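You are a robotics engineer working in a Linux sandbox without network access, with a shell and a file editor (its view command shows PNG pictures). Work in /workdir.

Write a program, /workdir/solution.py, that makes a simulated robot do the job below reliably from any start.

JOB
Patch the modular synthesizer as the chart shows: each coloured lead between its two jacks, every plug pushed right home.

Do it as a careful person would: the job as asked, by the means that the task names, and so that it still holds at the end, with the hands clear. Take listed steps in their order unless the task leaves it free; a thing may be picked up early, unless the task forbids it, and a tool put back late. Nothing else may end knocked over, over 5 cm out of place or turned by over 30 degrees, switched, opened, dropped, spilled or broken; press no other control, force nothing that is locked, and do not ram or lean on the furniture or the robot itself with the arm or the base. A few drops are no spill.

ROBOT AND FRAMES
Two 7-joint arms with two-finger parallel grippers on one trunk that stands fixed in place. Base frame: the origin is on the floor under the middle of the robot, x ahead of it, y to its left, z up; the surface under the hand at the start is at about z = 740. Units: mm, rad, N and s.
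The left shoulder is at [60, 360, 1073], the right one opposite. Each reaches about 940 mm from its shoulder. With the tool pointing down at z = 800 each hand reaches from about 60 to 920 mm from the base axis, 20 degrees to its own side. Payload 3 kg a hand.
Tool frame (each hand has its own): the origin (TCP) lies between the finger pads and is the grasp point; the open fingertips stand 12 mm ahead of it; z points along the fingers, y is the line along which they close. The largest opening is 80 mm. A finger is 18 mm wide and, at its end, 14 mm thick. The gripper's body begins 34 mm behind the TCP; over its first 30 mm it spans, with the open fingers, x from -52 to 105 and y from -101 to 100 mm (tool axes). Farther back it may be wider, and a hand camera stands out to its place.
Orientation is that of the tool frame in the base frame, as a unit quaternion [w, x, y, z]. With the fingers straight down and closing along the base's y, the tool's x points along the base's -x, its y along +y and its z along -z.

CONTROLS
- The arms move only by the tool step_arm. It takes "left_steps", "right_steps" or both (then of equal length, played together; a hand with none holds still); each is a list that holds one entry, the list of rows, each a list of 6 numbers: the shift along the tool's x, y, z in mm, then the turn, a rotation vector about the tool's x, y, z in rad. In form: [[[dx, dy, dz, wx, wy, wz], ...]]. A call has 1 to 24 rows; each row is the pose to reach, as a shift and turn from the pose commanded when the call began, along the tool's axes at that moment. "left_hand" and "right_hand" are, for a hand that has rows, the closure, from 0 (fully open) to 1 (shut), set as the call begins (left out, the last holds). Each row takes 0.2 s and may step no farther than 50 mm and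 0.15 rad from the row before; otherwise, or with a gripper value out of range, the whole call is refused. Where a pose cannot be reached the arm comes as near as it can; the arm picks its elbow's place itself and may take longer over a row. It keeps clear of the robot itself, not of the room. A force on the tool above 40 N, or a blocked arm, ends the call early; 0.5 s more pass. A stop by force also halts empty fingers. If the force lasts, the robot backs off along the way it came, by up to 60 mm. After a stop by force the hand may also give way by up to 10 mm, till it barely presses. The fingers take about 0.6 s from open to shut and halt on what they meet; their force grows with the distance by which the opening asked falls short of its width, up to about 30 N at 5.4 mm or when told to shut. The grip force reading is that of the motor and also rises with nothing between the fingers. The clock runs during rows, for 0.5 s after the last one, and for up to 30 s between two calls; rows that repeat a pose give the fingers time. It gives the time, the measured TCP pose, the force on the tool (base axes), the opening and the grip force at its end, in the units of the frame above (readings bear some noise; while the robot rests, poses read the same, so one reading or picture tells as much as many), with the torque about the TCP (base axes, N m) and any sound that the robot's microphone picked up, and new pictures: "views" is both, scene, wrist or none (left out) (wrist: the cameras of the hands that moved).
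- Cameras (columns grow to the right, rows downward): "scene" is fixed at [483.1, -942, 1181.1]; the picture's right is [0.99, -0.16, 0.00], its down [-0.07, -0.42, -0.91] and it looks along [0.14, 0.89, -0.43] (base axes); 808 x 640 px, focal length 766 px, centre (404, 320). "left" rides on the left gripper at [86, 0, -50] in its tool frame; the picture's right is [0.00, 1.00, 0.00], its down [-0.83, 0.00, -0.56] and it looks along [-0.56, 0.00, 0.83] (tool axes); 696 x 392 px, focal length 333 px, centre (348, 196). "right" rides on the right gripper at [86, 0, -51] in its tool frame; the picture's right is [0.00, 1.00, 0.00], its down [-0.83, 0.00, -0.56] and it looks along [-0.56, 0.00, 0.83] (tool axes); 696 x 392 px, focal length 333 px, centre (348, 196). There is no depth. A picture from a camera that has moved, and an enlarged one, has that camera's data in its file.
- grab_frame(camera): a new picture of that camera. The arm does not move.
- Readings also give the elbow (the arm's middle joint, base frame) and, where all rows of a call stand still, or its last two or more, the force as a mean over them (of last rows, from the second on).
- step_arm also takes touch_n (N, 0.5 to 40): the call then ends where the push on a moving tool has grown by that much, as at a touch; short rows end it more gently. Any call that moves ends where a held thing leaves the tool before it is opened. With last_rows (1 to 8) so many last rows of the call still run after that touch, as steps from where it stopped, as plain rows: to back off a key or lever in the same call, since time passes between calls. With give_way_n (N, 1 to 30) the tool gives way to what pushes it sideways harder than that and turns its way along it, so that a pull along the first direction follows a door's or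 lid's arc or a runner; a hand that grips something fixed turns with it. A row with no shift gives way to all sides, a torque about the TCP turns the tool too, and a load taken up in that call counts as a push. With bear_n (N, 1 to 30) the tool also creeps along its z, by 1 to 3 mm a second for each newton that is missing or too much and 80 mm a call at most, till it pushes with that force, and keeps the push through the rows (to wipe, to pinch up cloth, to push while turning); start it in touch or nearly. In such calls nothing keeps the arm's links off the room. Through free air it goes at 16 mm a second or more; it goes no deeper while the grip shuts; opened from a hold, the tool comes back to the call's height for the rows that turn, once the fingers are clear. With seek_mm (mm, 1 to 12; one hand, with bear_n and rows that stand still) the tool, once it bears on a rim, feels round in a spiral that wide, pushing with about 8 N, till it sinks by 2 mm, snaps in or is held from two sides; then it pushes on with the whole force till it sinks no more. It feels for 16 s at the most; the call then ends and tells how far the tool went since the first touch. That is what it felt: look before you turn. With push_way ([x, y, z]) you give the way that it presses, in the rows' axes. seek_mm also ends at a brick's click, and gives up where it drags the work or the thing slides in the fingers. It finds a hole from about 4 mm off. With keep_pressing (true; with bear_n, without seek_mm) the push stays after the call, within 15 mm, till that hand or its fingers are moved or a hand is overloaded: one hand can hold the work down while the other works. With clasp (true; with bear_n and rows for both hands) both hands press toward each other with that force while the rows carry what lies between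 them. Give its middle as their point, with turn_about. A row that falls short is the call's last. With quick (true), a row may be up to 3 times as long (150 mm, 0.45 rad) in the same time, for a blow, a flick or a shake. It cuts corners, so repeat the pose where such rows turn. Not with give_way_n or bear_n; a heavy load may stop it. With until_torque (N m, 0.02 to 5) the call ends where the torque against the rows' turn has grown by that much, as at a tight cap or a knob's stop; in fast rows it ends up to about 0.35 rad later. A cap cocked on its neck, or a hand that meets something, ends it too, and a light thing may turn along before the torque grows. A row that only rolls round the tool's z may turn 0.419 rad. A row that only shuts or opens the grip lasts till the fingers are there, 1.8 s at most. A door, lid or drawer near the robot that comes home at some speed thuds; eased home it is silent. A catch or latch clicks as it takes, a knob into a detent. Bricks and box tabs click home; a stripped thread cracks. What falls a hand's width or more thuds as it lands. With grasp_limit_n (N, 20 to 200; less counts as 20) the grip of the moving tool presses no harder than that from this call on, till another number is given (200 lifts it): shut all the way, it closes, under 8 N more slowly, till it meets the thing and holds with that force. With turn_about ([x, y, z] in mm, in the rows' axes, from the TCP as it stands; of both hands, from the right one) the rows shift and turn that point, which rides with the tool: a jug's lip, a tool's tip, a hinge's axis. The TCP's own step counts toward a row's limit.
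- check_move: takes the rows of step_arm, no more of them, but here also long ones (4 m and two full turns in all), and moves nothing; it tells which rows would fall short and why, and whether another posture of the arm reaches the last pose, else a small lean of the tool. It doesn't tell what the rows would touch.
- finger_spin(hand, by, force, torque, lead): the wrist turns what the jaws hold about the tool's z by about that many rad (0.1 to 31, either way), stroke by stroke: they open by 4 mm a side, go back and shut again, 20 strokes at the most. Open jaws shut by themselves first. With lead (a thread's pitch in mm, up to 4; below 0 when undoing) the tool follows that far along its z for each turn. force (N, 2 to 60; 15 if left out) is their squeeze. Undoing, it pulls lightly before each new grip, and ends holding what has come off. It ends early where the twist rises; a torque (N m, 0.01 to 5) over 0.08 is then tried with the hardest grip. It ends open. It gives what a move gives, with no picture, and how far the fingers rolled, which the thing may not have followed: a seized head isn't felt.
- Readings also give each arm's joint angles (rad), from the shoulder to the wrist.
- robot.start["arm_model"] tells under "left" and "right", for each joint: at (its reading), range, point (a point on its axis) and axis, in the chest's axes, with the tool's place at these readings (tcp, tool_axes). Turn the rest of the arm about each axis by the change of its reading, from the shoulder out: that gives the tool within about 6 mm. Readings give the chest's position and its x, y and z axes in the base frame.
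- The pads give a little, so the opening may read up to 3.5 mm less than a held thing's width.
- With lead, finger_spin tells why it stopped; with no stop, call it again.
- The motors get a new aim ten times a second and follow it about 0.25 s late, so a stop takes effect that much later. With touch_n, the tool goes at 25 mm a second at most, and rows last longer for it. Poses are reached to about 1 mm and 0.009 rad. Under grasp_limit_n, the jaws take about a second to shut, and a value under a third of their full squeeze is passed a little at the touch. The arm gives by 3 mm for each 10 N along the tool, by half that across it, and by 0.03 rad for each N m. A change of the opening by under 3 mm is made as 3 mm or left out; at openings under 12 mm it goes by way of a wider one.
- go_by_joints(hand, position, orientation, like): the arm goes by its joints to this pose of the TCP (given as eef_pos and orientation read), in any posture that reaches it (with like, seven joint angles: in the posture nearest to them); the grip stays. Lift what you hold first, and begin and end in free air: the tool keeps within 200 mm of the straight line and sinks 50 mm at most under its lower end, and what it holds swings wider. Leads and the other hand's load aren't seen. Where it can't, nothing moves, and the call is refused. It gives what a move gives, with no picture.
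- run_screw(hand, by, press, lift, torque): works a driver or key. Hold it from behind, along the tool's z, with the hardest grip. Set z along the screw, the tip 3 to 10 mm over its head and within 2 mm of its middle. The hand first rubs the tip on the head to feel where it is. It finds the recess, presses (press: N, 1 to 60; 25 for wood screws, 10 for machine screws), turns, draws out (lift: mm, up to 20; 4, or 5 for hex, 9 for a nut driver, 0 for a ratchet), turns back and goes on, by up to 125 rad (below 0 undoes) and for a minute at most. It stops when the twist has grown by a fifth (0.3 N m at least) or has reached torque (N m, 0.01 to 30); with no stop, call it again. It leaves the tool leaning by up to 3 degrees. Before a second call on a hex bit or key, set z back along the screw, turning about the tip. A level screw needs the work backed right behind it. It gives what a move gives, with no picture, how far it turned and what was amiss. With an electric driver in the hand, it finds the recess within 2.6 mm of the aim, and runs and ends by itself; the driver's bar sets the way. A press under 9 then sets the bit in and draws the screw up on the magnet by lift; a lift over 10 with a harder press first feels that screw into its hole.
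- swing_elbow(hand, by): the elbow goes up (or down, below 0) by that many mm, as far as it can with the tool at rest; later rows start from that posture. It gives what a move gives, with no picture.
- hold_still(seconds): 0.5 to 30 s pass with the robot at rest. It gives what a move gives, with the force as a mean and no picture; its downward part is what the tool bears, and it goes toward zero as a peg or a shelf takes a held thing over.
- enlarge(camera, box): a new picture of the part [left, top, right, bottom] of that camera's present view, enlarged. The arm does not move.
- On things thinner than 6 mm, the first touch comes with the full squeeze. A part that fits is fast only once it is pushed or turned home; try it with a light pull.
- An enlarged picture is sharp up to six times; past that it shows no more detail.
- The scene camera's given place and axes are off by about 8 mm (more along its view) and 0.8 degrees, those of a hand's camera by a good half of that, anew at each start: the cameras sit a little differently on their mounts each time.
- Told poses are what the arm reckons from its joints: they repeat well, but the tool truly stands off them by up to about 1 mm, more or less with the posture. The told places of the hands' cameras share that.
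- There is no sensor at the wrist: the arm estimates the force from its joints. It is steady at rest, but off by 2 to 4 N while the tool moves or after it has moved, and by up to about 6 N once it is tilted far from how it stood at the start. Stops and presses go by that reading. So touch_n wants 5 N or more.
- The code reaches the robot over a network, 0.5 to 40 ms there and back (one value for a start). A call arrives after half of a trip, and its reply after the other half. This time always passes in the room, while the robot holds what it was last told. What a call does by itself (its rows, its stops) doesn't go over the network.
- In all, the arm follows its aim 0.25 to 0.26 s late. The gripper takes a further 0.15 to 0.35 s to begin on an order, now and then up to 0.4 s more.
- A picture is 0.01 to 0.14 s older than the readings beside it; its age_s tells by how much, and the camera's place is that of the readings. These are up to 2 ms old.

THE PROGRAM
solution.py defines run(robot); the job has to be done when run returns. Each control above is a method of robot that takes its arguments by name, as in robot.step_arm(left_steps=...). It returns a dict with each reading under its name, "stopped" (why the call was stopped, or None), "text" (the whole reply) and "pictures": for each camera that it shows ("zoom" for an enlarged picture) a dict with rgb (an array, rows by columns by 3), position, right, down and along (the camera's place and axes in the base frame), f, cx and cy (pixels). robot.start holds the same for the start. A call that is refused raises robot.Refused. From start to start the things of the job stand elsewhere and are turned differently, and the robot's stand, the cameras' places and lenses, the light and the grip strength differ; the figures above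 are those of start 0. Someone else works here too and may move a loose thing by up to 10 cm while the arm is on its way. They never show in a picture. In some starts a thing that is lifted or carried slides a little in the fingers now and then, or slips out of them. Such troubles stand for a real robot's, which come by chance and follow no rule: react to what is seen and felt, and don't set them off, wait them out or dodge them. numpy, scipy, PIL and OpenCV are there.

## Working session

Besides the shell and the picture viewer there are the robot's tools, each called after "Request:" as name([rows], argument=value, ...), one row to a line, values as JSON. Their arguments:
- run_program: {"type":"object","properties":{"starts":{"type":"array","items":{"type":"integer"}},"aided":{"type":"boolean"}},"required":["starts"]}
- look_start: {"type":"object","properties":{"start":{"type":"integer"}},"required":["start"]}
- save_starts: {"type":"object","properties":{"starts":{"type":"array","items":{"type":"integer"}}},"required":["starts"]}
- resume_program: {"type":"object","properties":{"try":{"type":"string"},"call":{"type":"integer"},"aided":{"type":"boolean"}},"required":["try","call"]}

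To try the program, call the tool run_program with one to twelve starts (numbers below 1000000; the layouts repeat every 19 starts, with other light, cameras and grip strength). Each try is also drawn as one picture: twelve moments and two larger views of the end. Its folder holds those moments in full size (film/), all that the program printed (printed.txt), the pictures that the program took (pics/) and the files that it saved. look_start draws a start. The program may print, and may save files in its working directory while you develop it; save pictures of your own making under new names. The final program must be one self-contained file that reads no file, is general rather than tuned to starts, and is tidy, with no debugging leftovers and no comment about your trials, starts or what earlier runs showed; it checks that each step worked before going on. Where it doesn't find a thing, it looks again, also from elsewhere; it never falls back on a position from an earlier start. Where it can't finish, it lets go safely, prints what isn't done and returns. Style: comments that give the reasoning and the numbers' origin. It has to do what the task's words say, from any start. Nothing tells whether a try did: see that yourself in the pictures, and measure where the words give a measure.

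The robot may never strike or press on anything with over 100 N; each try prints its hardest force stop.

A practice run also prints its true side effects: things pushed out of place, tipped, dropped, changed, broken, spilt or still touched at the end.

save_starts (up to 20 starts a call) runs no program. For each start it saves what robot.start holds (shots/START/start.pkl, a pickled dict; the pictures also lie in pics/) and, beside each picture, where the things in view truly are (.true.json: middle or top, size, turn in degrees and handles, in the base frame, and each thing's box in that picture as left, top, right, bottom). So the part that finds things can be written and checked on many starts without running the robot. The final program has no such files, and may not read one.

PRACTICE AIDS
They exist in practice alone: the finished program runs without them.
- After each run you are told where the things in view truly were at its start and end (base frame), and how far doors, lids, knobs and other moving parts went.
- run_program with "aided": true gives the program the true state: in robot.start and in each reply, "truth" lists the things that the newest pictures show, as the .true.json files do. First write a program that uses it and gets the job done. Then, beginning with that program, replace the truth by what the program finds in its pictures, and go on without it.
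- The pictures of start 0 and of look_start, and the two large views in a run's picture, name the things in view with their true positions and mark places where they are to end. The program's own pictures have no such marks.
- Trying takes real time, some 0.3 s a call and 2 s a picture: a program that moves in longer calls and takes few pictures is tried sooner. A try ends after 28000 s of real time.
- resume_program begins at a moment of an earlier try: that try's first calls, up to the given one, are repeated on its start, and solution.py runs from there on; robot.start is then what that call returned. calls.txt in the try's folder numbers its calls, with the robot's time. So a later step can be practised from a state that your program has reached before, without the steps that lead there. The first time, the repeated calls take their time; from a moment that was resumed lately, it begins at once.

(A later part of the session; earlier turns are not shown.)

```bash
cd /workdir; ls; ls dev; wc -l src/*; cat dev/build.sh; cat dev/x9.py; cat dev/dbg.py; cat dev/tl.py
```

```text
__pycache__
dev
pics
runs
shots
solution.py
src
start0
_all.py
a.png
b.png
ba0.py
build.sh
cal008.pkl
col.py
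dbg.py
e1.py
e2.py
e3.py
e4.py
e40.py
e41.py
e42.py
e5.py
ed.py
ed1.py
ed2.py
ed3.py
ed4.py
ed5.py
ed6.py
ed7.py
ed8.py
ed9.py
f.sh
k1.py
k2.py
k3.py
k4.py
kin.py
land017.txt
land020.txt
land038.txt
lib0.py
m0.png
m1.png
m2.png
m3.png
m4.png
mont.py
rng.py
rp.py
s0.txt
s1.txt
src_017
src_020
src_023
src_024
src_038
sum.py
t1.py
t10.py
t11.py
t12.py
t13.py
t14.py
t15.py
t16.py
t17.py
t18.py
t19.py
t2.py
t20.py
t21.py
t22.py
t23.py
t24.py
t25.py
t26.py
t27.py
t28.py
t3.py
t4.py
t5.py
t6.py
t7.py
t8.py
t9.py
tl.py
x1.py
x2.py
x3.py
x4.py
x5.py
x6.py
x7.py
x8.py
x9.py
    87 src/a_head.py
    91 src/b_view.py
   172 src/c_panel.py
    67 src/d_chart.py
   186 src/e_plug.py
   275 src/f_hands.py
   140 src/g_scene.py
   923 src/h_job.py
  1941 total
#!/bin/bash
# build.sh [extra files]: solution.py = src + extras; with no extras the log lines are stripped
cd /workdir
if [ $# -eq 0 ]; then cat src/[a-z]_*.py | grep -v '^ *\(log\|snap\)(' > solution.py
else cat src/[a-z]_*.py > solution.py; for f in "$@"; do cat dev/$f.py >> solution.py; done; fi
python3 -m py_compile solution.py && wc -l solution.py
MAX_ROUNDS = 2
_go = Arms.go
def _spy_go(self, hand, *a, **k):
    r = _go(self, hand, *a, **k)
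    if traceback.extract_stack()[-2].name == "trail":
        if k.get("speed") == 150:
            self.call("hold_still", seconds=1.0)
        self.look(hand); snap("trail")
    return r
_spy_go.__name__ = "go"
Arms.go = _spy_go
_adv2 = Job.advance
def _adv3(self, colours):
    if getattr(self, "rounds", 0) >= 1 and self.seated:
        pickle.dump(dict(panel=(self.panel.origin, self.panel.yaw)), open("final.pkl", "wb"))
        c = self.colour; self.survey([c]); a = self.anchor(c)
        for p in self.scene.plugs(c):
            d = p.front - self.panel.jacks[a]
            print("LAND", c, a, round(np.hypot(*d[:2])), round(wrap(heading(d) - 180)), "way", round(wrap(heading(p.way) - 180)))
        raise _Stop()
    return _adv2(self, colours)
Job.advance = _adv3


# ============================================================================ development only
import pickle, time, traceback
np.set_printoptions(precision=1, suppress=True, linewidth=250, legacy="1.25")
_count = itertools.count()
_view, _call, _run = Arms.view, Arms.call, run
_log = open("log.txt", "w")
def log(*a): print(*a, file=_log, flush=True)
def _dbg_view(self, hand, picture):
    v = _view(self, hand, picture)
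    v.n = next(_count)
    p = dict(picture); p["rgb"] = cv2.imencode(".jpg", np.asarray(p["rgb"]), [cv2.IMWRITE_JPEG_QUALITY, 98, cv2.IMWRITE_JPEG_SAMPLING_FACTOR, cv2.IMWRITE_JPEG_SAMPLING_FACTOR_444])[1]
    who = [f.name for f in traceback.extract_stack()[:-1] if f.name not in ("look", "enlarge", "<listcomp>", "look_from")][-1]
    job = globals().get("_job")
    pickle.dump(dict(picture=p, hand=hand, tool=v.tool, mount=self.mount[hand], gain=self.gain[hand], solids=v.solids,
                     panel=job and job.panel and (job.panel.origin, job.panel.yaw), colour=job and job.colour,
                     truth=self.state.get("truth"), who=who, call=getattr(self, "calls", 0)), open(f"v{v.n:03d}.pkl", "wb"))
    log(f"    v{v.n:03d} {hand} {who} f={v.f:.0f}")
    return v
def _dbg_call(self, control, **kw):
    self.calls = getattr(self, "calls", 0) + 1
    r = _call(self, control, **kw)
    if control not in ("grab_frame", "enlarge"):
        who = [f.name for f in traceback.extract_stack()[:-1] if f.name not in ("go", "move", "step", "grip", "by_joints")][-1]
        opts = {k: (round(v, 2) if isinstance(v, float) else v) for k, v in kw.items() if not k.endswith("_steps") and k not in ("push_way", "like", "position", "orientation")}
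        heard = [l for l in r["text"].split("\n") if l.startswith("heard") or "since the first touch" in l]
        for h in HANDS:
            if h + "_steps" in kw or kw.get("hand") == h:
                log(f"    c{self.calls} t={r['time_s']} {who} {h[0].upper()} p={np.array(r[h+'_eef_pos'])} F={np.array(r[h+'_wrist_force'])} op={r[h+'_opening']}"
                    f" q={np.array(r[h+'_joint angles'])} ey={r[h+'_elbow'][1]:.0f} {opts or ''} {heard or ''} {(r['stopped'] or '')[:130]}")
    return r
Arms.view, Arms.call = _dbg_view, _dbg_call
def snap(tag=""):
    p = _job.arms.call("grab_frame", camera="scene")["pictures"]["scene"]
    cv2.imwrite(f"s{_job.arms.calls:04d}_{tag}.jpg", np.asarray(p["rgb"])[..., ::-1])
def _after(name):
    f = getattr(Job, name)
    def g(self, *a, **k):
        r = f(self, *a, **k); snap(name); return r
    g.__name__ = name; setattr(Job, name, g)
_advance = Job.advance
class _Stop(BaseException): pass
def _dbg_advance(self, colours):
    self.rounds = getattr(self, "rounds", 0) + 1
    if self.rounds > MAX_ROUNDS: raise _Stop()
    pickle.dump(dict(panel=(self.panel.origin, self.panel.yaw), plan=self.plan, wall=self.arms.wall, chart=self.chart, seated=self.seated, tries=self.tries, freed=self.freed, mount=self.arms.mount, gain=self.arms.gain),
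                open(f"state{self.arms.calls:04d}.pkl", "wb"))
    log(f"== round {self.rounds} after call {self.arms.calls}, real {time.time() - _t0:.0f} s, cpu {time.process_time():.0f} s, seated {sorted(self.seated)}")
    return _advance(self, colours)
Job.advance = _dbg_advance
_init = Job.__init__
def _dbg_init(self, robot):
    global _job
    _init(self, robot); _job = self
Job.__init__ = _dbg_init
MAX_ROUNDS = 99
def run(robot):
    global _t0
    _t0 = time.time()
    try:
        _run(robot)
    except _Stop:
        pass
    except BaseException:
        log(traceback.format_exc()); print("CRASH", traceback.format_exc()[-300:])
    log("END seated", sorted(_job.seated), f"real {time.time() - _t0:.0f} s")
    print("seated", len(_job.seated))
import pickle,glob,time,sys,os
src=''.join(open(f).read() for f in sorted(glob.glob('/workdir/src/[a-z]_*.py')))
open('/workdir/dev/_all.py','w').write(src)
sys.path.insert(0,'/workdir/dev')
from _all import *
np.set_printoptions(precision=2, suppress=True, linewidth=170)
def old(s,n,gain=None,mount=np.zeros(6)):
    p=pickle.load(open(f'/workdir/runs/008_start{s}/p{n:03d}.pkl','rb'))
    v=View(p,p['cam'],p['pose_'+p['cam']],mount,white_balance(p['rgb']) if gain is None else gain); v.truth=p['truth']; return v
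def load(run,n):
    d=pickle.load(open(f'/workdir/runs/{run}/v{n:03d}.pkl','rb')); p=d['picture']; p['rgb']=cv2.imdecode(p['rgb'],1)
    v=View(p,d['hand'],d['tool'],d['mount'],d['gain'],d['solids']); v.truth=d['truth']; v.who=d['who']; v.raw=p['rgb']; v.n=n; v.call=d['call']; return v
def show(ims,cols=2,scale=1.0,out='/workdir/dev/m0.png'):
    L=[]
    for im in ims:
        if isinstance(im,View):
            t=f'{getattr(im,"n","")} {getattr(im,"who","")} {im.hand}'; im=np.clip(getattr(im,'draw',im.rgb),0,255).astype(np.uint8).copy()
            im=cv2.resize(im,None,fx=scale,fy=scale,interpolation=cv2.INTER_AREA); cv2.putText(im,t,(4,14),0,.45,(255,255,0),1,cv2.LINE_AA)
        else: im=cv2.resize(np.clip(im,0,255).astype(np.uint8),None,fx=scale,fy=scale,interpolation=cv2.INTER_AREA)
        L.append(im)
    h=max(i.shape[0] for i in L); w=max(i.shape[1] for i in L); M=np.zeros((h*(-(-len(L)//cols)),w*cols,3),np.uint8)
    for k,i in enumerate(L): M[k//cols*h:k//cols*h+i.shape[0],k%cols*w:k%cols*w+i.shape[1]]=i
    cv2.imwrite(out,M[...,::-1])
def mark(v,pts,col=(255,255,255),r=1):
    if not hasattr(v,'draw'): v.draw=np.clip(v.rgb,0,255).astype(np.uint8).copy()
    for u in v.project(np.array(pts).reshape(-1,3)):
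        if np.abs(u).max()<5000: cv2.circle(v.draw,(int(round(u[0])),int(round(u[1]))),r,col,-1 if r<3 else 1)
def markplug(v,p):
    pts,nr=outline(v.place,p); s=v.shows(pts+nr); mark(v,pts[s]); mark(v,pts[~s],(255,0,255)); mark(v,[p.tip],(0,255,255),2)
import re
def rounds(run): return open(f'/workdir/runs/{run}/log.txt').read().split('== round')
def views_of(run,r,who): return [int(x) for x in re.findall(r'v(\d+) \w+ '+who,rounds(run)[r])]
```

```bash
cd /workdir; cat src/h_job.py | sed -n 1,520p
```

```text
# ---------------------------------------------------------------------------- the job

# The giver's fingers, 18 mm wide, cover this much of a plug's body; the inserter's tips stop
# 4.5 mm short of them, which is more than the two arms' errors together.
GIVER_COVER, FINGER_GAP = 8.5, 4.5
OFFER_TILT = 40.0  # of the offered plug from the vertical: both wrists stay well inside their range
TAKE_LEAN = 10.0  # of the inserter from the plug's axis: keeps its camera off the giver's body
HANG = 345.0  # over the table, a lead held by one plug hangs free
GIVER_SKEWS = (0, 15, -15, 30, -30)  # with more, the plug would end up too far along the pads
HOLD_SKEWS = (0, 20, -20, 40, -40, 55, -55, 68, -68)  # the last takes nearly the full opening
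ROUNDS, TRIES_PER_LEAD = 70, 14


def stray(inserter, curl):
    """By how many degrees a lead's second plug comes to lie off the line along which it is trailed.

    The cord keeps about half of the bend in which it lay, and handing it over twists it a little.
    """
    return 12 * SIDE[inserter] - 20 * curl


class Job:
    def __init__(self, robot):
        self.arms = Arms(robot)
        self.panel = self.plan = self.chart = self.scene = None
        self.seated = set()  # the jacks that have their plug
        self.colour = self.holder = self.grasp = None  # the lead in work, who has it, from where
        self.freed = set()  # the leads that have been lifted, and so are not under the case
        self.caught = set()  # the leads that did not come out from under it at a level pull
        self.tries = dict.fromkeys(HUES, 0)  # rounds spent on each lead; two do it
        self.curl = dict.fromkeys(HUES, 0)  # to which side each lead was bent when it was taken up
        self.unplugged = dict.fromkeys(HUES, 0)
        self.tight = set()  # the jacks whose plugs would not come out again
        self.missed = []  # the grasps that led to nothing since the last that did
        self.relaid = 0  # how often a lead was laid anew since the last plug went in
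        self.chance = np.random.default_rng(0)
        self.doubt = False  # whether a plug that counts as in may not be
        self.checked = False  # whether the last look at the plugs found them all home

    # ------------------------------------------------------------------------ looking

    def look_from(self, place, yaw, lean, panel=None):
        """Both hands look from one pose, mirrored, if they reach it; yaw turns them outward."""
        origin, axes = (panel.origin, panel.axes) if panel else (np.zeros(3), np.eye(3))
        goals = {hand: (origin + axes @ np.multiply(place, [1, SIDE[hand], 1]),
                        axes @ upright(-SIDE[hand] * yaw, lean)) for hand in HANDS}
        goals = {hand: goals[hand] for hand in HANDS
                 if self.arms.spare_reach(hand, *goals[hand]) > 0}
        if goals:
            self.arms.move(goals, 230, opening=0)  # shut fingers hide least
        return [self.arms.look(hand) for hand in goals]

    def find_panel(self):
        """Find the jacks' pattern, then fit it and the cameras' mounts from nearer by."""
        arms, z = self.arms, TABLE_Z + CASE_HEIGHT
        rings = np.empty((0, 3))
        for place, lean in (((680, 200, 1030), 34), ((660, 150, 980), 10), ((540, 150, 980), 25),
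                            ((720, 250, 980), 10)):
            for view in self.look_from(place, 0, lean):
                arms.gain[view.hand] = arms.gain[view.hand] * white_balance(view.rgb)
                rings = np.vstack([rings, find_rings(view, z, (400, 950), (-450, 450))])
            panel = match_panel(rings, z)
            if panel:
                break
        else:
            raise Trouble("the synthesizer was not found")
        # Different turns and leans are what tell a camera's mounting error from the panel's place.
        views = [view for pose in (((-40, 160, 110), 0, -10), ((10, 160, 130), 0, 30),
                                   ((10, 160, 120), 85, 10), ((10, 160, 140), 170, 30),
                                   ((30, 170, 110), 170, -5))
                 for view in self.look_from(*pose, panel)]
        for _ in range(2):  # with the mounts roughly known, rings farther off are recognised too
            panel, mounts, misfit = calibrate(views, panel)
        if misfit > 0.5:  # pixels
            raise Trouble("the pictures of the panel do not agree")
        self.panel, self.plan, arms.mount = panel, panel_plan(views, panel), mounts

    def find_chart(self):
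        """Read the chart: a reading with every colour stands, any other must come out twice."""
        readings = []
        # The chart leans on a stand behind the case; leaning back, the cameras look ahead at it.
        for place, lean in (((-130, 160, 390), -22), ((-130, 200, 330), -30),
                            ((-60, 150, 350), -15)):
            for view in self.look_from(place, 5, lean, self.panel):
                tiles = [self.arms.enlarge(view.hand, (column, 225), 278)
                         for column in (170, 348, 526)]
                chart = read_chart(tiles)
                if chart and (len(chart) == len(HUES) or chart in readings):
                    self.chart = chart
                    return
                readings.append(chart)
        raise Trouble("the chart could not be read")

    def survey(self, colours):
        """Look over the table, from more and more places until each lead has shown a plug."""
        arms, views = self.arms, []
        x = np.clip(self.panel.origin[0] - 50, 560, 680)
        for number, pose in enumerate((((x, 260, 1050), 0, 34), ((620, 260, 1050), 0, 0),
                                       ((440, 160, 1050), 0, 34), ((640, 330, 1000), 80, 25))):
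            views += self.look_from(*pose)
            if number == 0:
                self.panel = track_panel(views, self.panel, self.plan)
                if self.scene is None:
                    arms.wall = find_wall(views[0], self.panel.table)
            begun = [colour for colour in self.chart if self.anchor(colour) is not None]
            self.scene = Scene(views, self.panel, begun)
            shown = [len(self.scene.plugs(colour)) for colour in colours]
            wanted = [len(self.open_jacks(colour)) if number == 0 else 1 for colour in colours]
            if np.all(np.array(shown) >= wanted):
                break

    # ------------------------------------------------------------------------ planning

    def open_jacks(self, colour):
        return [jack for jack in self.chart[colour] if jack not in self.seated]

    def anchor(self, colour):
        """The jack that holds one plug of this lead, or None."""
        return next((jack for jack in self.chart[colour] if jack in self.seated), None)

    def pinned(self, colour):
        return colour not in self.freed and self.scene.meets_case(colour)

    def whim(self, colour):
        """A random cost for a lead that resists, so that one vain choice is not made for ever."""
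        return self.chance.random() * np.clip(self.tries[colour] - 2, 0, 3)

    def clear(self, place, axes, gap=7):
        """Whether a hand on the table keeps off the wall, the case and the plugs that are in."""
        panel = self.panel
        if place[1] > self.arms.wall - 125:  # the forearm bulges that far
            return False
        if place[2] > panel.z and panel.distance(place) < 0:
            return panel.local(place)[0] < KNOBS_X - 30
        points = place + UNDERSIDE @ axes.T
        low = points[points[:, 2] < panel.z + BODY + SLEEVE + 10]
        to_plugs = np.linalg.norm((low[:, None] - panel.jacks[list(self.seated)])[..., :2], axis=2)
        return (np.all(panel.distance(points[points[:, 2] < panel.z + 7]) > gap)
                and np.all(to_plugs > gap + BODY_RADIUS))

    def winds(self, grasp):
        """Whether the wrist would have to straighten a plugged-in lead by turning it further round.

        Its cord would then wind about the fingers.
        """
        bend = wrap(heading(grasp.facing * grasp.way) - 180 - self.panel.yaw) + grasp.skew
        twist = self.arms.attitude(grasp.hand, grasp.place, grasp.axes)[1] - self.panel.yaw
        return not -90 < SIDE[grasp.hand] * (bend - twist) < 270

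    def grasp_cost(self, colour, grasp):
        """The lower the better; infinite if the hand can't get there.

        Costs are scaled so that 2.5 is worth the extra round that laying a lead anew takes.
        """
        hand, place, axes = grasp.hand, grasp.place, grasp.axes
        if (min(self.arms.spare_reach(hand, place + rise * UP, axes) for rise in (0, 80)) < 5
                or not self.clear(place, axes)
                or (self.anchor(colour) is not None and self.winds(grasp))):
            return np.inf
        crowded = np.clip(6 - self.scene.room(colour, grasp.footprint()), 0, 4)
        crowded += 6 * self.scene.in_own_way(colour, grasp)
        missed = sum(np.linalg.norm(grasp.point - other.point) < 30 and grasp.back == other.back
                     for other in self.missed)
        cramped = max(place[1] - self.arms.wall + 180, -SIDE[hand] * place[1] - 60, 0)
        return abs(grasp.skew) / 20 + crowded + 3 * missed + cramped / 100

    def insertion_axes(self, hand, jack, cord_heading, way, spare=0):
        """How the hand best stands over a jack with the plug upright, or None if it can't.

        The cord leaves the fingers on the side away from the camera and should point to where the
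        rest of the lead is. way is the plug's axis in the tool.
        """
        sine = np.cross(way, UP)
        lean = from_rotvec(unit(sine) * np.arcsin(np.linalg.norm(sine)))
        place = self.panel.jacks[jack] + 25 * UP
        best = (np.inf, None)
        for yaw in range(-180, 180, 10):
            axes = upright(yaw) @ lean
            off = abs(self.arms.attitude(hand, place, axes)[1] - cord_heading)
            if self.arms.spare_reach(hand, place, axes) > spare and off < best[0]:
                best = (off, axes)
        return best[1]

    def cord_heading(self, hand, jack, anchor):
        """Where a plug's cord should point: to the robot, or just in front of the other plug."""
        if anchor is None:
            return -SIDE[hand] * 180
        toward = heading(self.panel.jacks[anchor] - self.panel.jacks[jack])
        return toward + 30 * np.sign(toward)

    def best_way(self, colour, plugs, jacks, anchor):
        """The cheapest (cost, grasp, jack) that brings one of the plugs into one of the jacks."""
        best = (np.inf, None, None)
        for inserter, jack in itertools.product(HANDS, jacks):
            # The plug sits aslant in the hand, which adds reach; count on 7 of the 10 degrees.
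            ways = [turn("y", -lean)[:, 2] for lean in (0, 7)]
            tight, too_far = (self.insertion_axes(inserter, jack, 0, way, 5) is None
                              for way in ways)
            if too_far:
                continue
            # Working from the inserter's own side across, the cord trails behind its hand. And
            # from the front row, a first plug leaves more cord to reach the open table.
            other, = set(self.chart[colour]) - {jack}
            outward = SIDE[inserter] * (JACK_XY[jack, 1] - JACK_XY[other, 1]) > 0
            awkward = (1.5 * tight + 0.5 * (outward != (anchor is None)) + 0.5 * self.whim(colour)
                       + 0.3 * (anchor is None and JACK_XY[jack, 0] > 0))
            for plug, skew in itertools.product(plugs, GIVER_SKEWS):
                floor = self.panel.floor(plug.front)
                grasp = PlugGrasp(OTHER[inserter], plug, GIVER_COVER - 9, 1, skew, floor)
                cost = self.grasp_cost(colour, grasp) + awkward + 1 - plug.match
                if anchor is None:
                    cost += abs(stray(inserter, self.scene.curl(colour, plug))) / 40
                best = min(best, (cost, grasp, jack), key=lambda way: way[0])
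        return best

    def best_hold(self, colour):
        """The cheapest (cost, grasp) that gets hold of the lead at all, by plug or by cord."""
        grasps = [PlugGrasp(hand, plug, BODY / 2, facing, skew, self.panel.floor(plug.front))
                  for plug in self.scene.plugs(colour) for hand in HANDS for facing in (1, -1)
                  for skew in HOLD_SKEWS]
        best = min(((self.grasp_cost(colour, grasp), grasp) for grasp in grasps),
                   key=lambda hold: hold[0], default=(np.inf, None))
        plugs, anchored = self.scene.plugs(colour), self.anchor(colour) is not None
        if best[0] < 2 or (anchored and not plugs):
            return best
        on_table, on_panel = self.scene.on_table[colour], self.scene.on_panel[colour]
        for points in [on_table] if anchored else [on_table, on_panel]:
            for point in points[::len(points) // 60 + 1]:
                stretch, floor = cord_near(points, point), self.panel.floor(point)
                end = min(plugs, key=lambda plug: np.linalg.norm(plug.middle - point), default=None)
                to_end = np.linalg.norm(end.middle - point) if end else 70
                if not stretch or to_end < 30 or (anchored and to_end > 107):
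                    continue
                # Held by its middle, a lead would come down with its plugs side by side.
                awkward = 2 + abs(to_end - 70) / 50 + 2 * (floor > self.panel.table)
                for hand, sign, skew in itertools.product(HANDS, (1, -1), HOLD_SKEWS):
                    grasp = CordGrasp(hand, stretch[0], sign * stretch[1], skew, floor, end)
                    if abs(skew) / 20 + awkward < best[0]:
                        best = min(best, (self.grasp_cost(colour, grasp) + awkward, grasp),
                                   key=lambda hold: hold[0])
        return best

    def best_sleeve(self, colour):
        """The cheapest (cost, grasp) round a sleeve. The inner leg leaves the case at its front."""
        grasps = [PlugGrasp(hand, plug, BODY + SLEEVE + 0.5, 1, 0, self.panel.table)
                  for plug in self.scene.plugs(colour) for hand in HANDS]
        costs = [self.grasp_cost(colour, grasp) + self.whim(colour)
                 + (abs(self.panel.local(grasp.point)[1]) - CASE_Y) / 10 for grasp in grasps]
        return min(zip(costs, grasps), key=lambda hold: hold[0], default=(np.inf, None))

    def landing(self, colour, anchor, hold=None):
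        """The best place for a lead's loose plug while its other plug is in the jack anchor.

        There a giver can get it and, if given, the grasp hold can lay it down.
        """
        other, = set(self.chart[colour]) - {anchor}
        best = (np.inf, None)
        for angle in np.arange(-40, 41, 10) + 180 + self.panel.yaw:
            # The cord goes 50 mm up from the plug and 130 down, which leaves this much to lie flat.
            front = self.panel.jacks[anchor] + (215 if hold else 195) * level(angle)
            way = level(angle if hold else angle - 23 * self.curl[colour])
            plug = Plug(at_height(front, self.panel.table + BODY_RADIUS), way)
            line = plug.front - np.arange(-40, 61, 10)[:, None] * way
            cost = (min(self.best_way(colour, [plug], [other], anchor)[0], 9) + self.whim(colour)
                    + abs(angle - 180 - self.panel.yaw) / 25 - self.scene.room(colour, line) / 10
                    + max(TABLE_FRONT - front[0], 0) / 10)
            if hold:
                cost += min(self.grasp_cost(colour, hold.moved_to(plug, 0)), 20)
            best = min(best, (cost, plug), key=lambda landing: landing[0])
        return best[1]

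    def choose(self, colours):
        """The lead to do next, with (grasp, jack); jack is None if it must be laid anew first.

        Loops hang forward over the front row, so that row is filled first. A lead that lies on the
        panel or under the case goes before all, and one with another lead across its plugs waits.
        """
        plans = []
        for colour in colours:
            anchor = self.anchor(colour)
            cost, grasp, jack = self.best_way(colour, self.scene.plugs(colour),
                                              self.open_jacks(colour), anchor)
            if cost > 2.5:
                hold_cost, hold = self.best_hold(colour)
                hold_cost += 2 * self.relaid
                if hold_cost + 2.5 < cost:
                    cost, grasp, jack = hold_cost + 0.5, hold, None
            if colour in self.caught and self.pinned(colour):
                sleeve_cost, sleeve = self.best_sleeve(colour)
                if sleeve_cost < 8:
                    cost, grasp, jack = 0, sleeve, None
            if (cost > 8 or len(self.missed) > 3) and anchor not in (None, *self.tight):
                grasp = None
            cost += 1.5 * sum(JACK_XY[jack, 0] > 0 for jack in self.chart[colour])
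            cost += 0.7 * max(self.tries[colour] - 2, 0)
            cost -= 6 * self.scene.lies_on_panel(colour) + 2 * self.pinned(colour)
            plans.append((cost, colour, grasp, jack))
        return min(plans, key=lambda plan: plan[0])[1:]

    # ------------------------------------------------------------------------ picking up

    def park(self, hand):
        """Get an empty hand out of the other's way."""
        place = np.array([430, min(self.arms.wall - 170, 440) if hand == "left" else -470, 1150])
        if np.linalg.norm(self.arms.pose(hand)[0] - place) > 20:
            self.arms.unwind(hand, place, upright(0, 10))

    def rise(self, hand, z):
        """Straight up out of whatever is round the fingers, then on to the height z."""
        arms = self.arms
        place = arms.pose(hand)[0]
        arms.go(hand, place + 45 * UP, speed=90)
        arms.go(hand, arms.within_reach(hand, at_height(place, z)), speed=150)

    def aim(self, colour, grasp):
        """Look from both sides of the grasp and correct it: the lead may have been moved since."""
        arms, hand, views = self.arms, grasp.hand, []
        for side in (-35, 35):
            place = grasp.place + 70 * UP + side * grasp.axes[:, 1]
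            arms.go(hand, arms.within_reach(hand, place, grasp.axes), grasp.axes,
                    opening=grasp.opening)
            views.append(arms.look(hand))
        # Seen from nearer by, the lead may call for a little more or less skew.
        skews = [grasp.skew] + [skew for skew in (GIVER_SKEWS if grasp.giving else HOLD_SKEWS)
                                if 0 < abs(skew - grasp.skew) <= 20]
        if grasp.plug:
            plug = locate_plug(views, colour, grasp.plug, grasp.floor)
            options = [grasp.moved_to(plug, skew) for skew in skews if plug]
            log("    aimed", plug and (plug.front, plug.way * 57, round(plug.match, 2), grasp.hovers))
        else:
            points = [view.on_plane(np.argwhere(view.mask(colour))[:, ::-1], grasp.point[2])
                      for view in views]
            stretch = cord_near(np.vstack(points), grasp.point)
            options = [CordGrasp(hand, stretch[0], grasp.way, skew, grasp.floor, grasp.end)
                       for skew in skews if stretch]
        if not options:
            raise Trouble(f"the {colour} lead is not where it was")
        for option in options:
            pose = option.place, option.axes
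            if self.clear(*pose, 3) and arms.spare_reach(hand, *pose) > -15:
                return option
        raise Trouble(f"the {colour} lead is too close to the case")

    def straddle(self, colour, grasp):
        """Bring the open fingers down, one on each side of the lead.

        If one of them lands on something, as on the lead's other plug, they come down in front of
        the pin instead and slide back along the plug, which pushes its neighbour away.
        """
        arms, hand = self.arms, grasp.hand
        past_pin = grasp.back + PIN + 9 + 8 if grasp.plug else None  # half a finger, and 8 to spare
        for run_up in (0, past_pin, past_pin + 25) if grasp.plug else (0,):
            grasp = self.aim(colour, grasp)
            place = grasp.place + (run_up and run_up * unit(at_height(grasp.plug.way, 0)))
            if not self.clear(place, grasp.axes, 3):
                break
            arms.go(hand, place + 45 * UP, grasp.axes, speed=110, opening=grasp.opening)
            arms.go(hand, place + 15 * UP, speed=80)
            arms.touch_down(hand, place + 1.5 * grasp.hovers * UP)
            z = arms.pose(hand)[0][2]
            if z < place[2] + 2.4:  # on a cord it would be 4 mm
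                if run_up:
                    arms.go(hand, at_height(place, z + 1.2), speed=25)
                    arms.go(hand, at_height(grasp.place, z + 1.2), speed=30)
                return grasp
        raise Trouble(f"the fingers find no room beside the {colour} lead")

    def pick(self, colour, grasp):
        """Take hold of a lead, and lift it unless its other plug is in. Returns the grasp made."""
        arms, hand = self.arms, grasp.hand
        self.park(OTHER[hand])
        arms.go(hand, grasp.place + 190 * UP, grasp.axes)  # over the loops that stand on the panel
        self.missed.append(grasp)
        grasp = self.straddle(colour, grasp)
        width = arms.grip(hand, 0)
        if not (8.5 if grasp.plug and not grasp.by_sleeve else 0.7) < width < 12.5:
            arms.grip(hand, grasp.opening)
            raise Trouble(f"the fingers closed to {width:.1f} mm, which is not the {colour} lead")
        self.holder, self.grasp = hand, grasp
        if self.pinned(colour) and grasp.floor < self.panel.z - 10:
            self.draw_out(colour, grasp)
        self.freed.add(colour)
        if self.anchor(colour) is None:
            self.lift(hand)
        return grasp

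    def holding_spot(self, hand, beside):
        """Where a hand can press the case down, 200 mm clear of the other, which is at beside.

        That is behind the jacks or between their rows, on a seam of the 68 mm modules.
        """
        panel = self.panel
        for x, y in itertools.product((65, 18), (0, 68, 136)):
            spot = panel.place([x, SIDE[hand] * y, FINGERTIP])
            if (SIDE[hand] * (spot[1] - beside[1]) > 200
                    and self.arms.spare_reach(hand, spot, upright(panel.yaw)) > 10
                    and all(np.linalg.norm(spot - panel.jacks[jack]) > 34 for jack in self.seated)):
                return spot
        return None

    def hold_case(self, hand, spot, force):
        arms, axes = self.arms, upright(self.panel.yaw)
        if np.linalg.norm(arms.pose(hand)[0] - spot) > 30:
            arms.go(hand, arms.within_reach(hand, spot + 150 * UP, axes), axes, opening=14)
        for _ in range(3):
            arms.go(hand, spot + 12 * UP, speed=90)
            unloaded = arms.force(hand)
            arms.touch_down(hand, spot)
            arms.press(hand, force, 6, unloaded)
            if arms.force(hand)[2] > unloaded[2] + 0.6 * force:
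                return
        raise Trouble("the case could not be held down")

    def way_out(self, grasp):
        """Where to pull a lead to from under the case: low, and along its plug lest it slip."""
        hand, start = grasp.hand, grasp.place + 14 * UP  # over the other leads' plugs
        away = heading(grasp.way) if grasp.plug and grasp.way[0] < 0 else 180
        best = (-np.inf, start)
        for swerve in (0, 15, -15, 30, -30, 50, -50):
            # Pulled by one end, a loop 130 mm deep needs twice that.
            for length in range(20, 261, 20):
                place = start + length * level(away + swerve)
                if not (self.clear(place, grasp.axes) and place[0] > 260
                        and min(SIDE[hand] * start[1] - 20, 40) < SIDE[hand] * place[1] < 520
                        and self.arms.spare_reach(hand, place, grasp.axes) > -30):
                    break
                best = max(best, (length - abs(swerve), place), key=lambda pull: pull[0])
        return best[1]

    def way_up(self, grasp):
        """The (place, axes, speed) that pull a lead straight up the case's front by its sleeve.

        That takes the weight off the foot that stands on the cord. The hand turns round and leans
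        till the plug points nearly up: its shoulder then bears on the pads, and it can't slide.
        """
        panel = self.panel
        y = np.clip(panel.local(grasp.point)[1], 10 - CASE_Y, CASE_Y - 10)
        over = panel.place([CASE_X[0] - 14, y, 20])
        return [(grasp.place + 0.3 * (over - grasp.place), None, 60),
                (over, upright(panel.yaw + 180, 55), 60),
                (at_height(over, panel.table + HANG + 60), None, 40)]  # the far plug comes last

    def draw_out(self, colour, grasp):
        """Draw a lead out from under the case and up, while the other hand holds the case down."""
        arms, hand, helper = self.arms, grasp.hand, OTHER[grasp.hand]
        unloaded, spot, jolted = arms.force(hand), self.holding_spot(helper, grasp.place), True
        self.caught.add(colour)  # till it is out
        if not grasp.by_sleeve:
            # The case rolls on the cord; 14 N is nearly three times what that drags it with.
            force, out = 14, self.way_out(grasp)
            goals = [(grasp.place + 14 * UP, None, 60), (out, None, 90),
                     (self.above(hand, out), None, 100)]
        elif spot is not None:
            force, goals = 5, self.way_up(grasp)  # the helper only keeps the case from rising
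        else:
            raise Trouble("there is no place to hold the case down at")
        for _ in range(7):
            if spot is not None and jolted:
                self.hold_case(helper, spot, force)
            # The case rocks on the cord, and a jolt ends both the pull and the hold.
            place, axes, speed = goals[0]
            jolted = arms.go(hand, place, axes, speed=speed, pressing=True)
            goals = goals if jolted else goals[1:]
            if not goals:
                break
        if goals or arms.force(hand)[2] < unloaded[2] - (11 if grasp.by_sleeve else 7):
            raise Trouble(f"the {colour} lead is caught under the case")
        self.withdraw(helper)

    def above(self, hand, place):
        """Where a lead that is taken up at this place hangs free."""
        y = SIDE[hand] * np.clip(SIDE[hand] * place[1], -80, 450)
        return self.arms.within_reach(hand, (max(place[0], 420), y, self.panel.table + HANG))

    def lift(self, hand):
        """Lift a lead till it hangs free, and bring it in front of the case."""
        place = self.above(hand, self.arms.pose(hand)[0])
        front = np.clip(self.panel.jacks[:, 0].min() - 100, TABLE_FRONT, place[0])
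        for goal in (place, (front, *place[1:])):
            if np.linalg.norm(self.arms.pose(hand)[0] - goal) > 10:
                self.arms.go(hand, goal, speed=150)

    def put_down(self, hand, place, axes):
        """Take what the hand holds to this place on the table, and let go of it there."""
        arms, table = self.arms, self.panel.table
        arms.go(hand, at_height(place, min(arms.pose(hand)[0][2], table + 65)), axes, speed=130)
        arms.go(hand, at_height(place, table + 16), speed=25, touch_n=6)
        arms.grip(hand, 30)
        self.holder = None
        if arms.pose(hand)[0][2] > table + 25:
            # The plug stands between the fingers. Going straight up, they could hook its cord.
            place = place - [50, 0, 0]
            arms.go(hand, at_height(place, table + 45), speed=80, opening=60)
        arms.go(hand, at_height(place, table + 220))

    def lay_out(self, hand, colour):
        """Lay the lead across the free table in front of the case, its far plug toward a giver."""
        xs = np.maximum(self.panel.jacks[:, 0].min() - [160, 130, 190, 220], TABLE_FRONT + 70)
        lines = [np.linspace([x, -80 * SIDE[hand], 0], [x, 220 * SIDE[hand], 0], 16) for x in xs]
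        line = max(lines, key=lambda line: self.scene.room(colour, line))
        if SIDE[hand] * self.panel.jacks[list(self.chart[colour]), 1].sum() < 0:
            line = line[::-1]  # this hand will be the giver
        self.arms.unwind(hand, at_height(line[0], self.panel.table + HANG), upright(0))
        self.put_down(hand, line[-1], upright(0))

    def drag_out(self, colour, grasp):
        """Lay the loose plug of a lead whose other plug is in where a giver gets it."""
        laid = grasp.moved_to(self.landing(colour, self.anchor(colour), grasp), 0)
        self.arms.go(grasp.hand, grasp.place + 55 * UP, speed=100)
        self.put_down(grasp.hand, laid.place, laid.axes)

    def along_case(self, colour):
        """The sleeve of a loose plug that lies close in front of the case, in the panel's axes."""
        for plug in self.scene.plugs(colour):
            x, y, z = sleeve = self.panel.local(plug.front - (BODY + SLEEVE / 2) * plug.way)
            if z < 0 and -80 < x - CASE_X[0] < 0 and abs(y) < CASE_Y + 40:
                return sleeve
        return None
```

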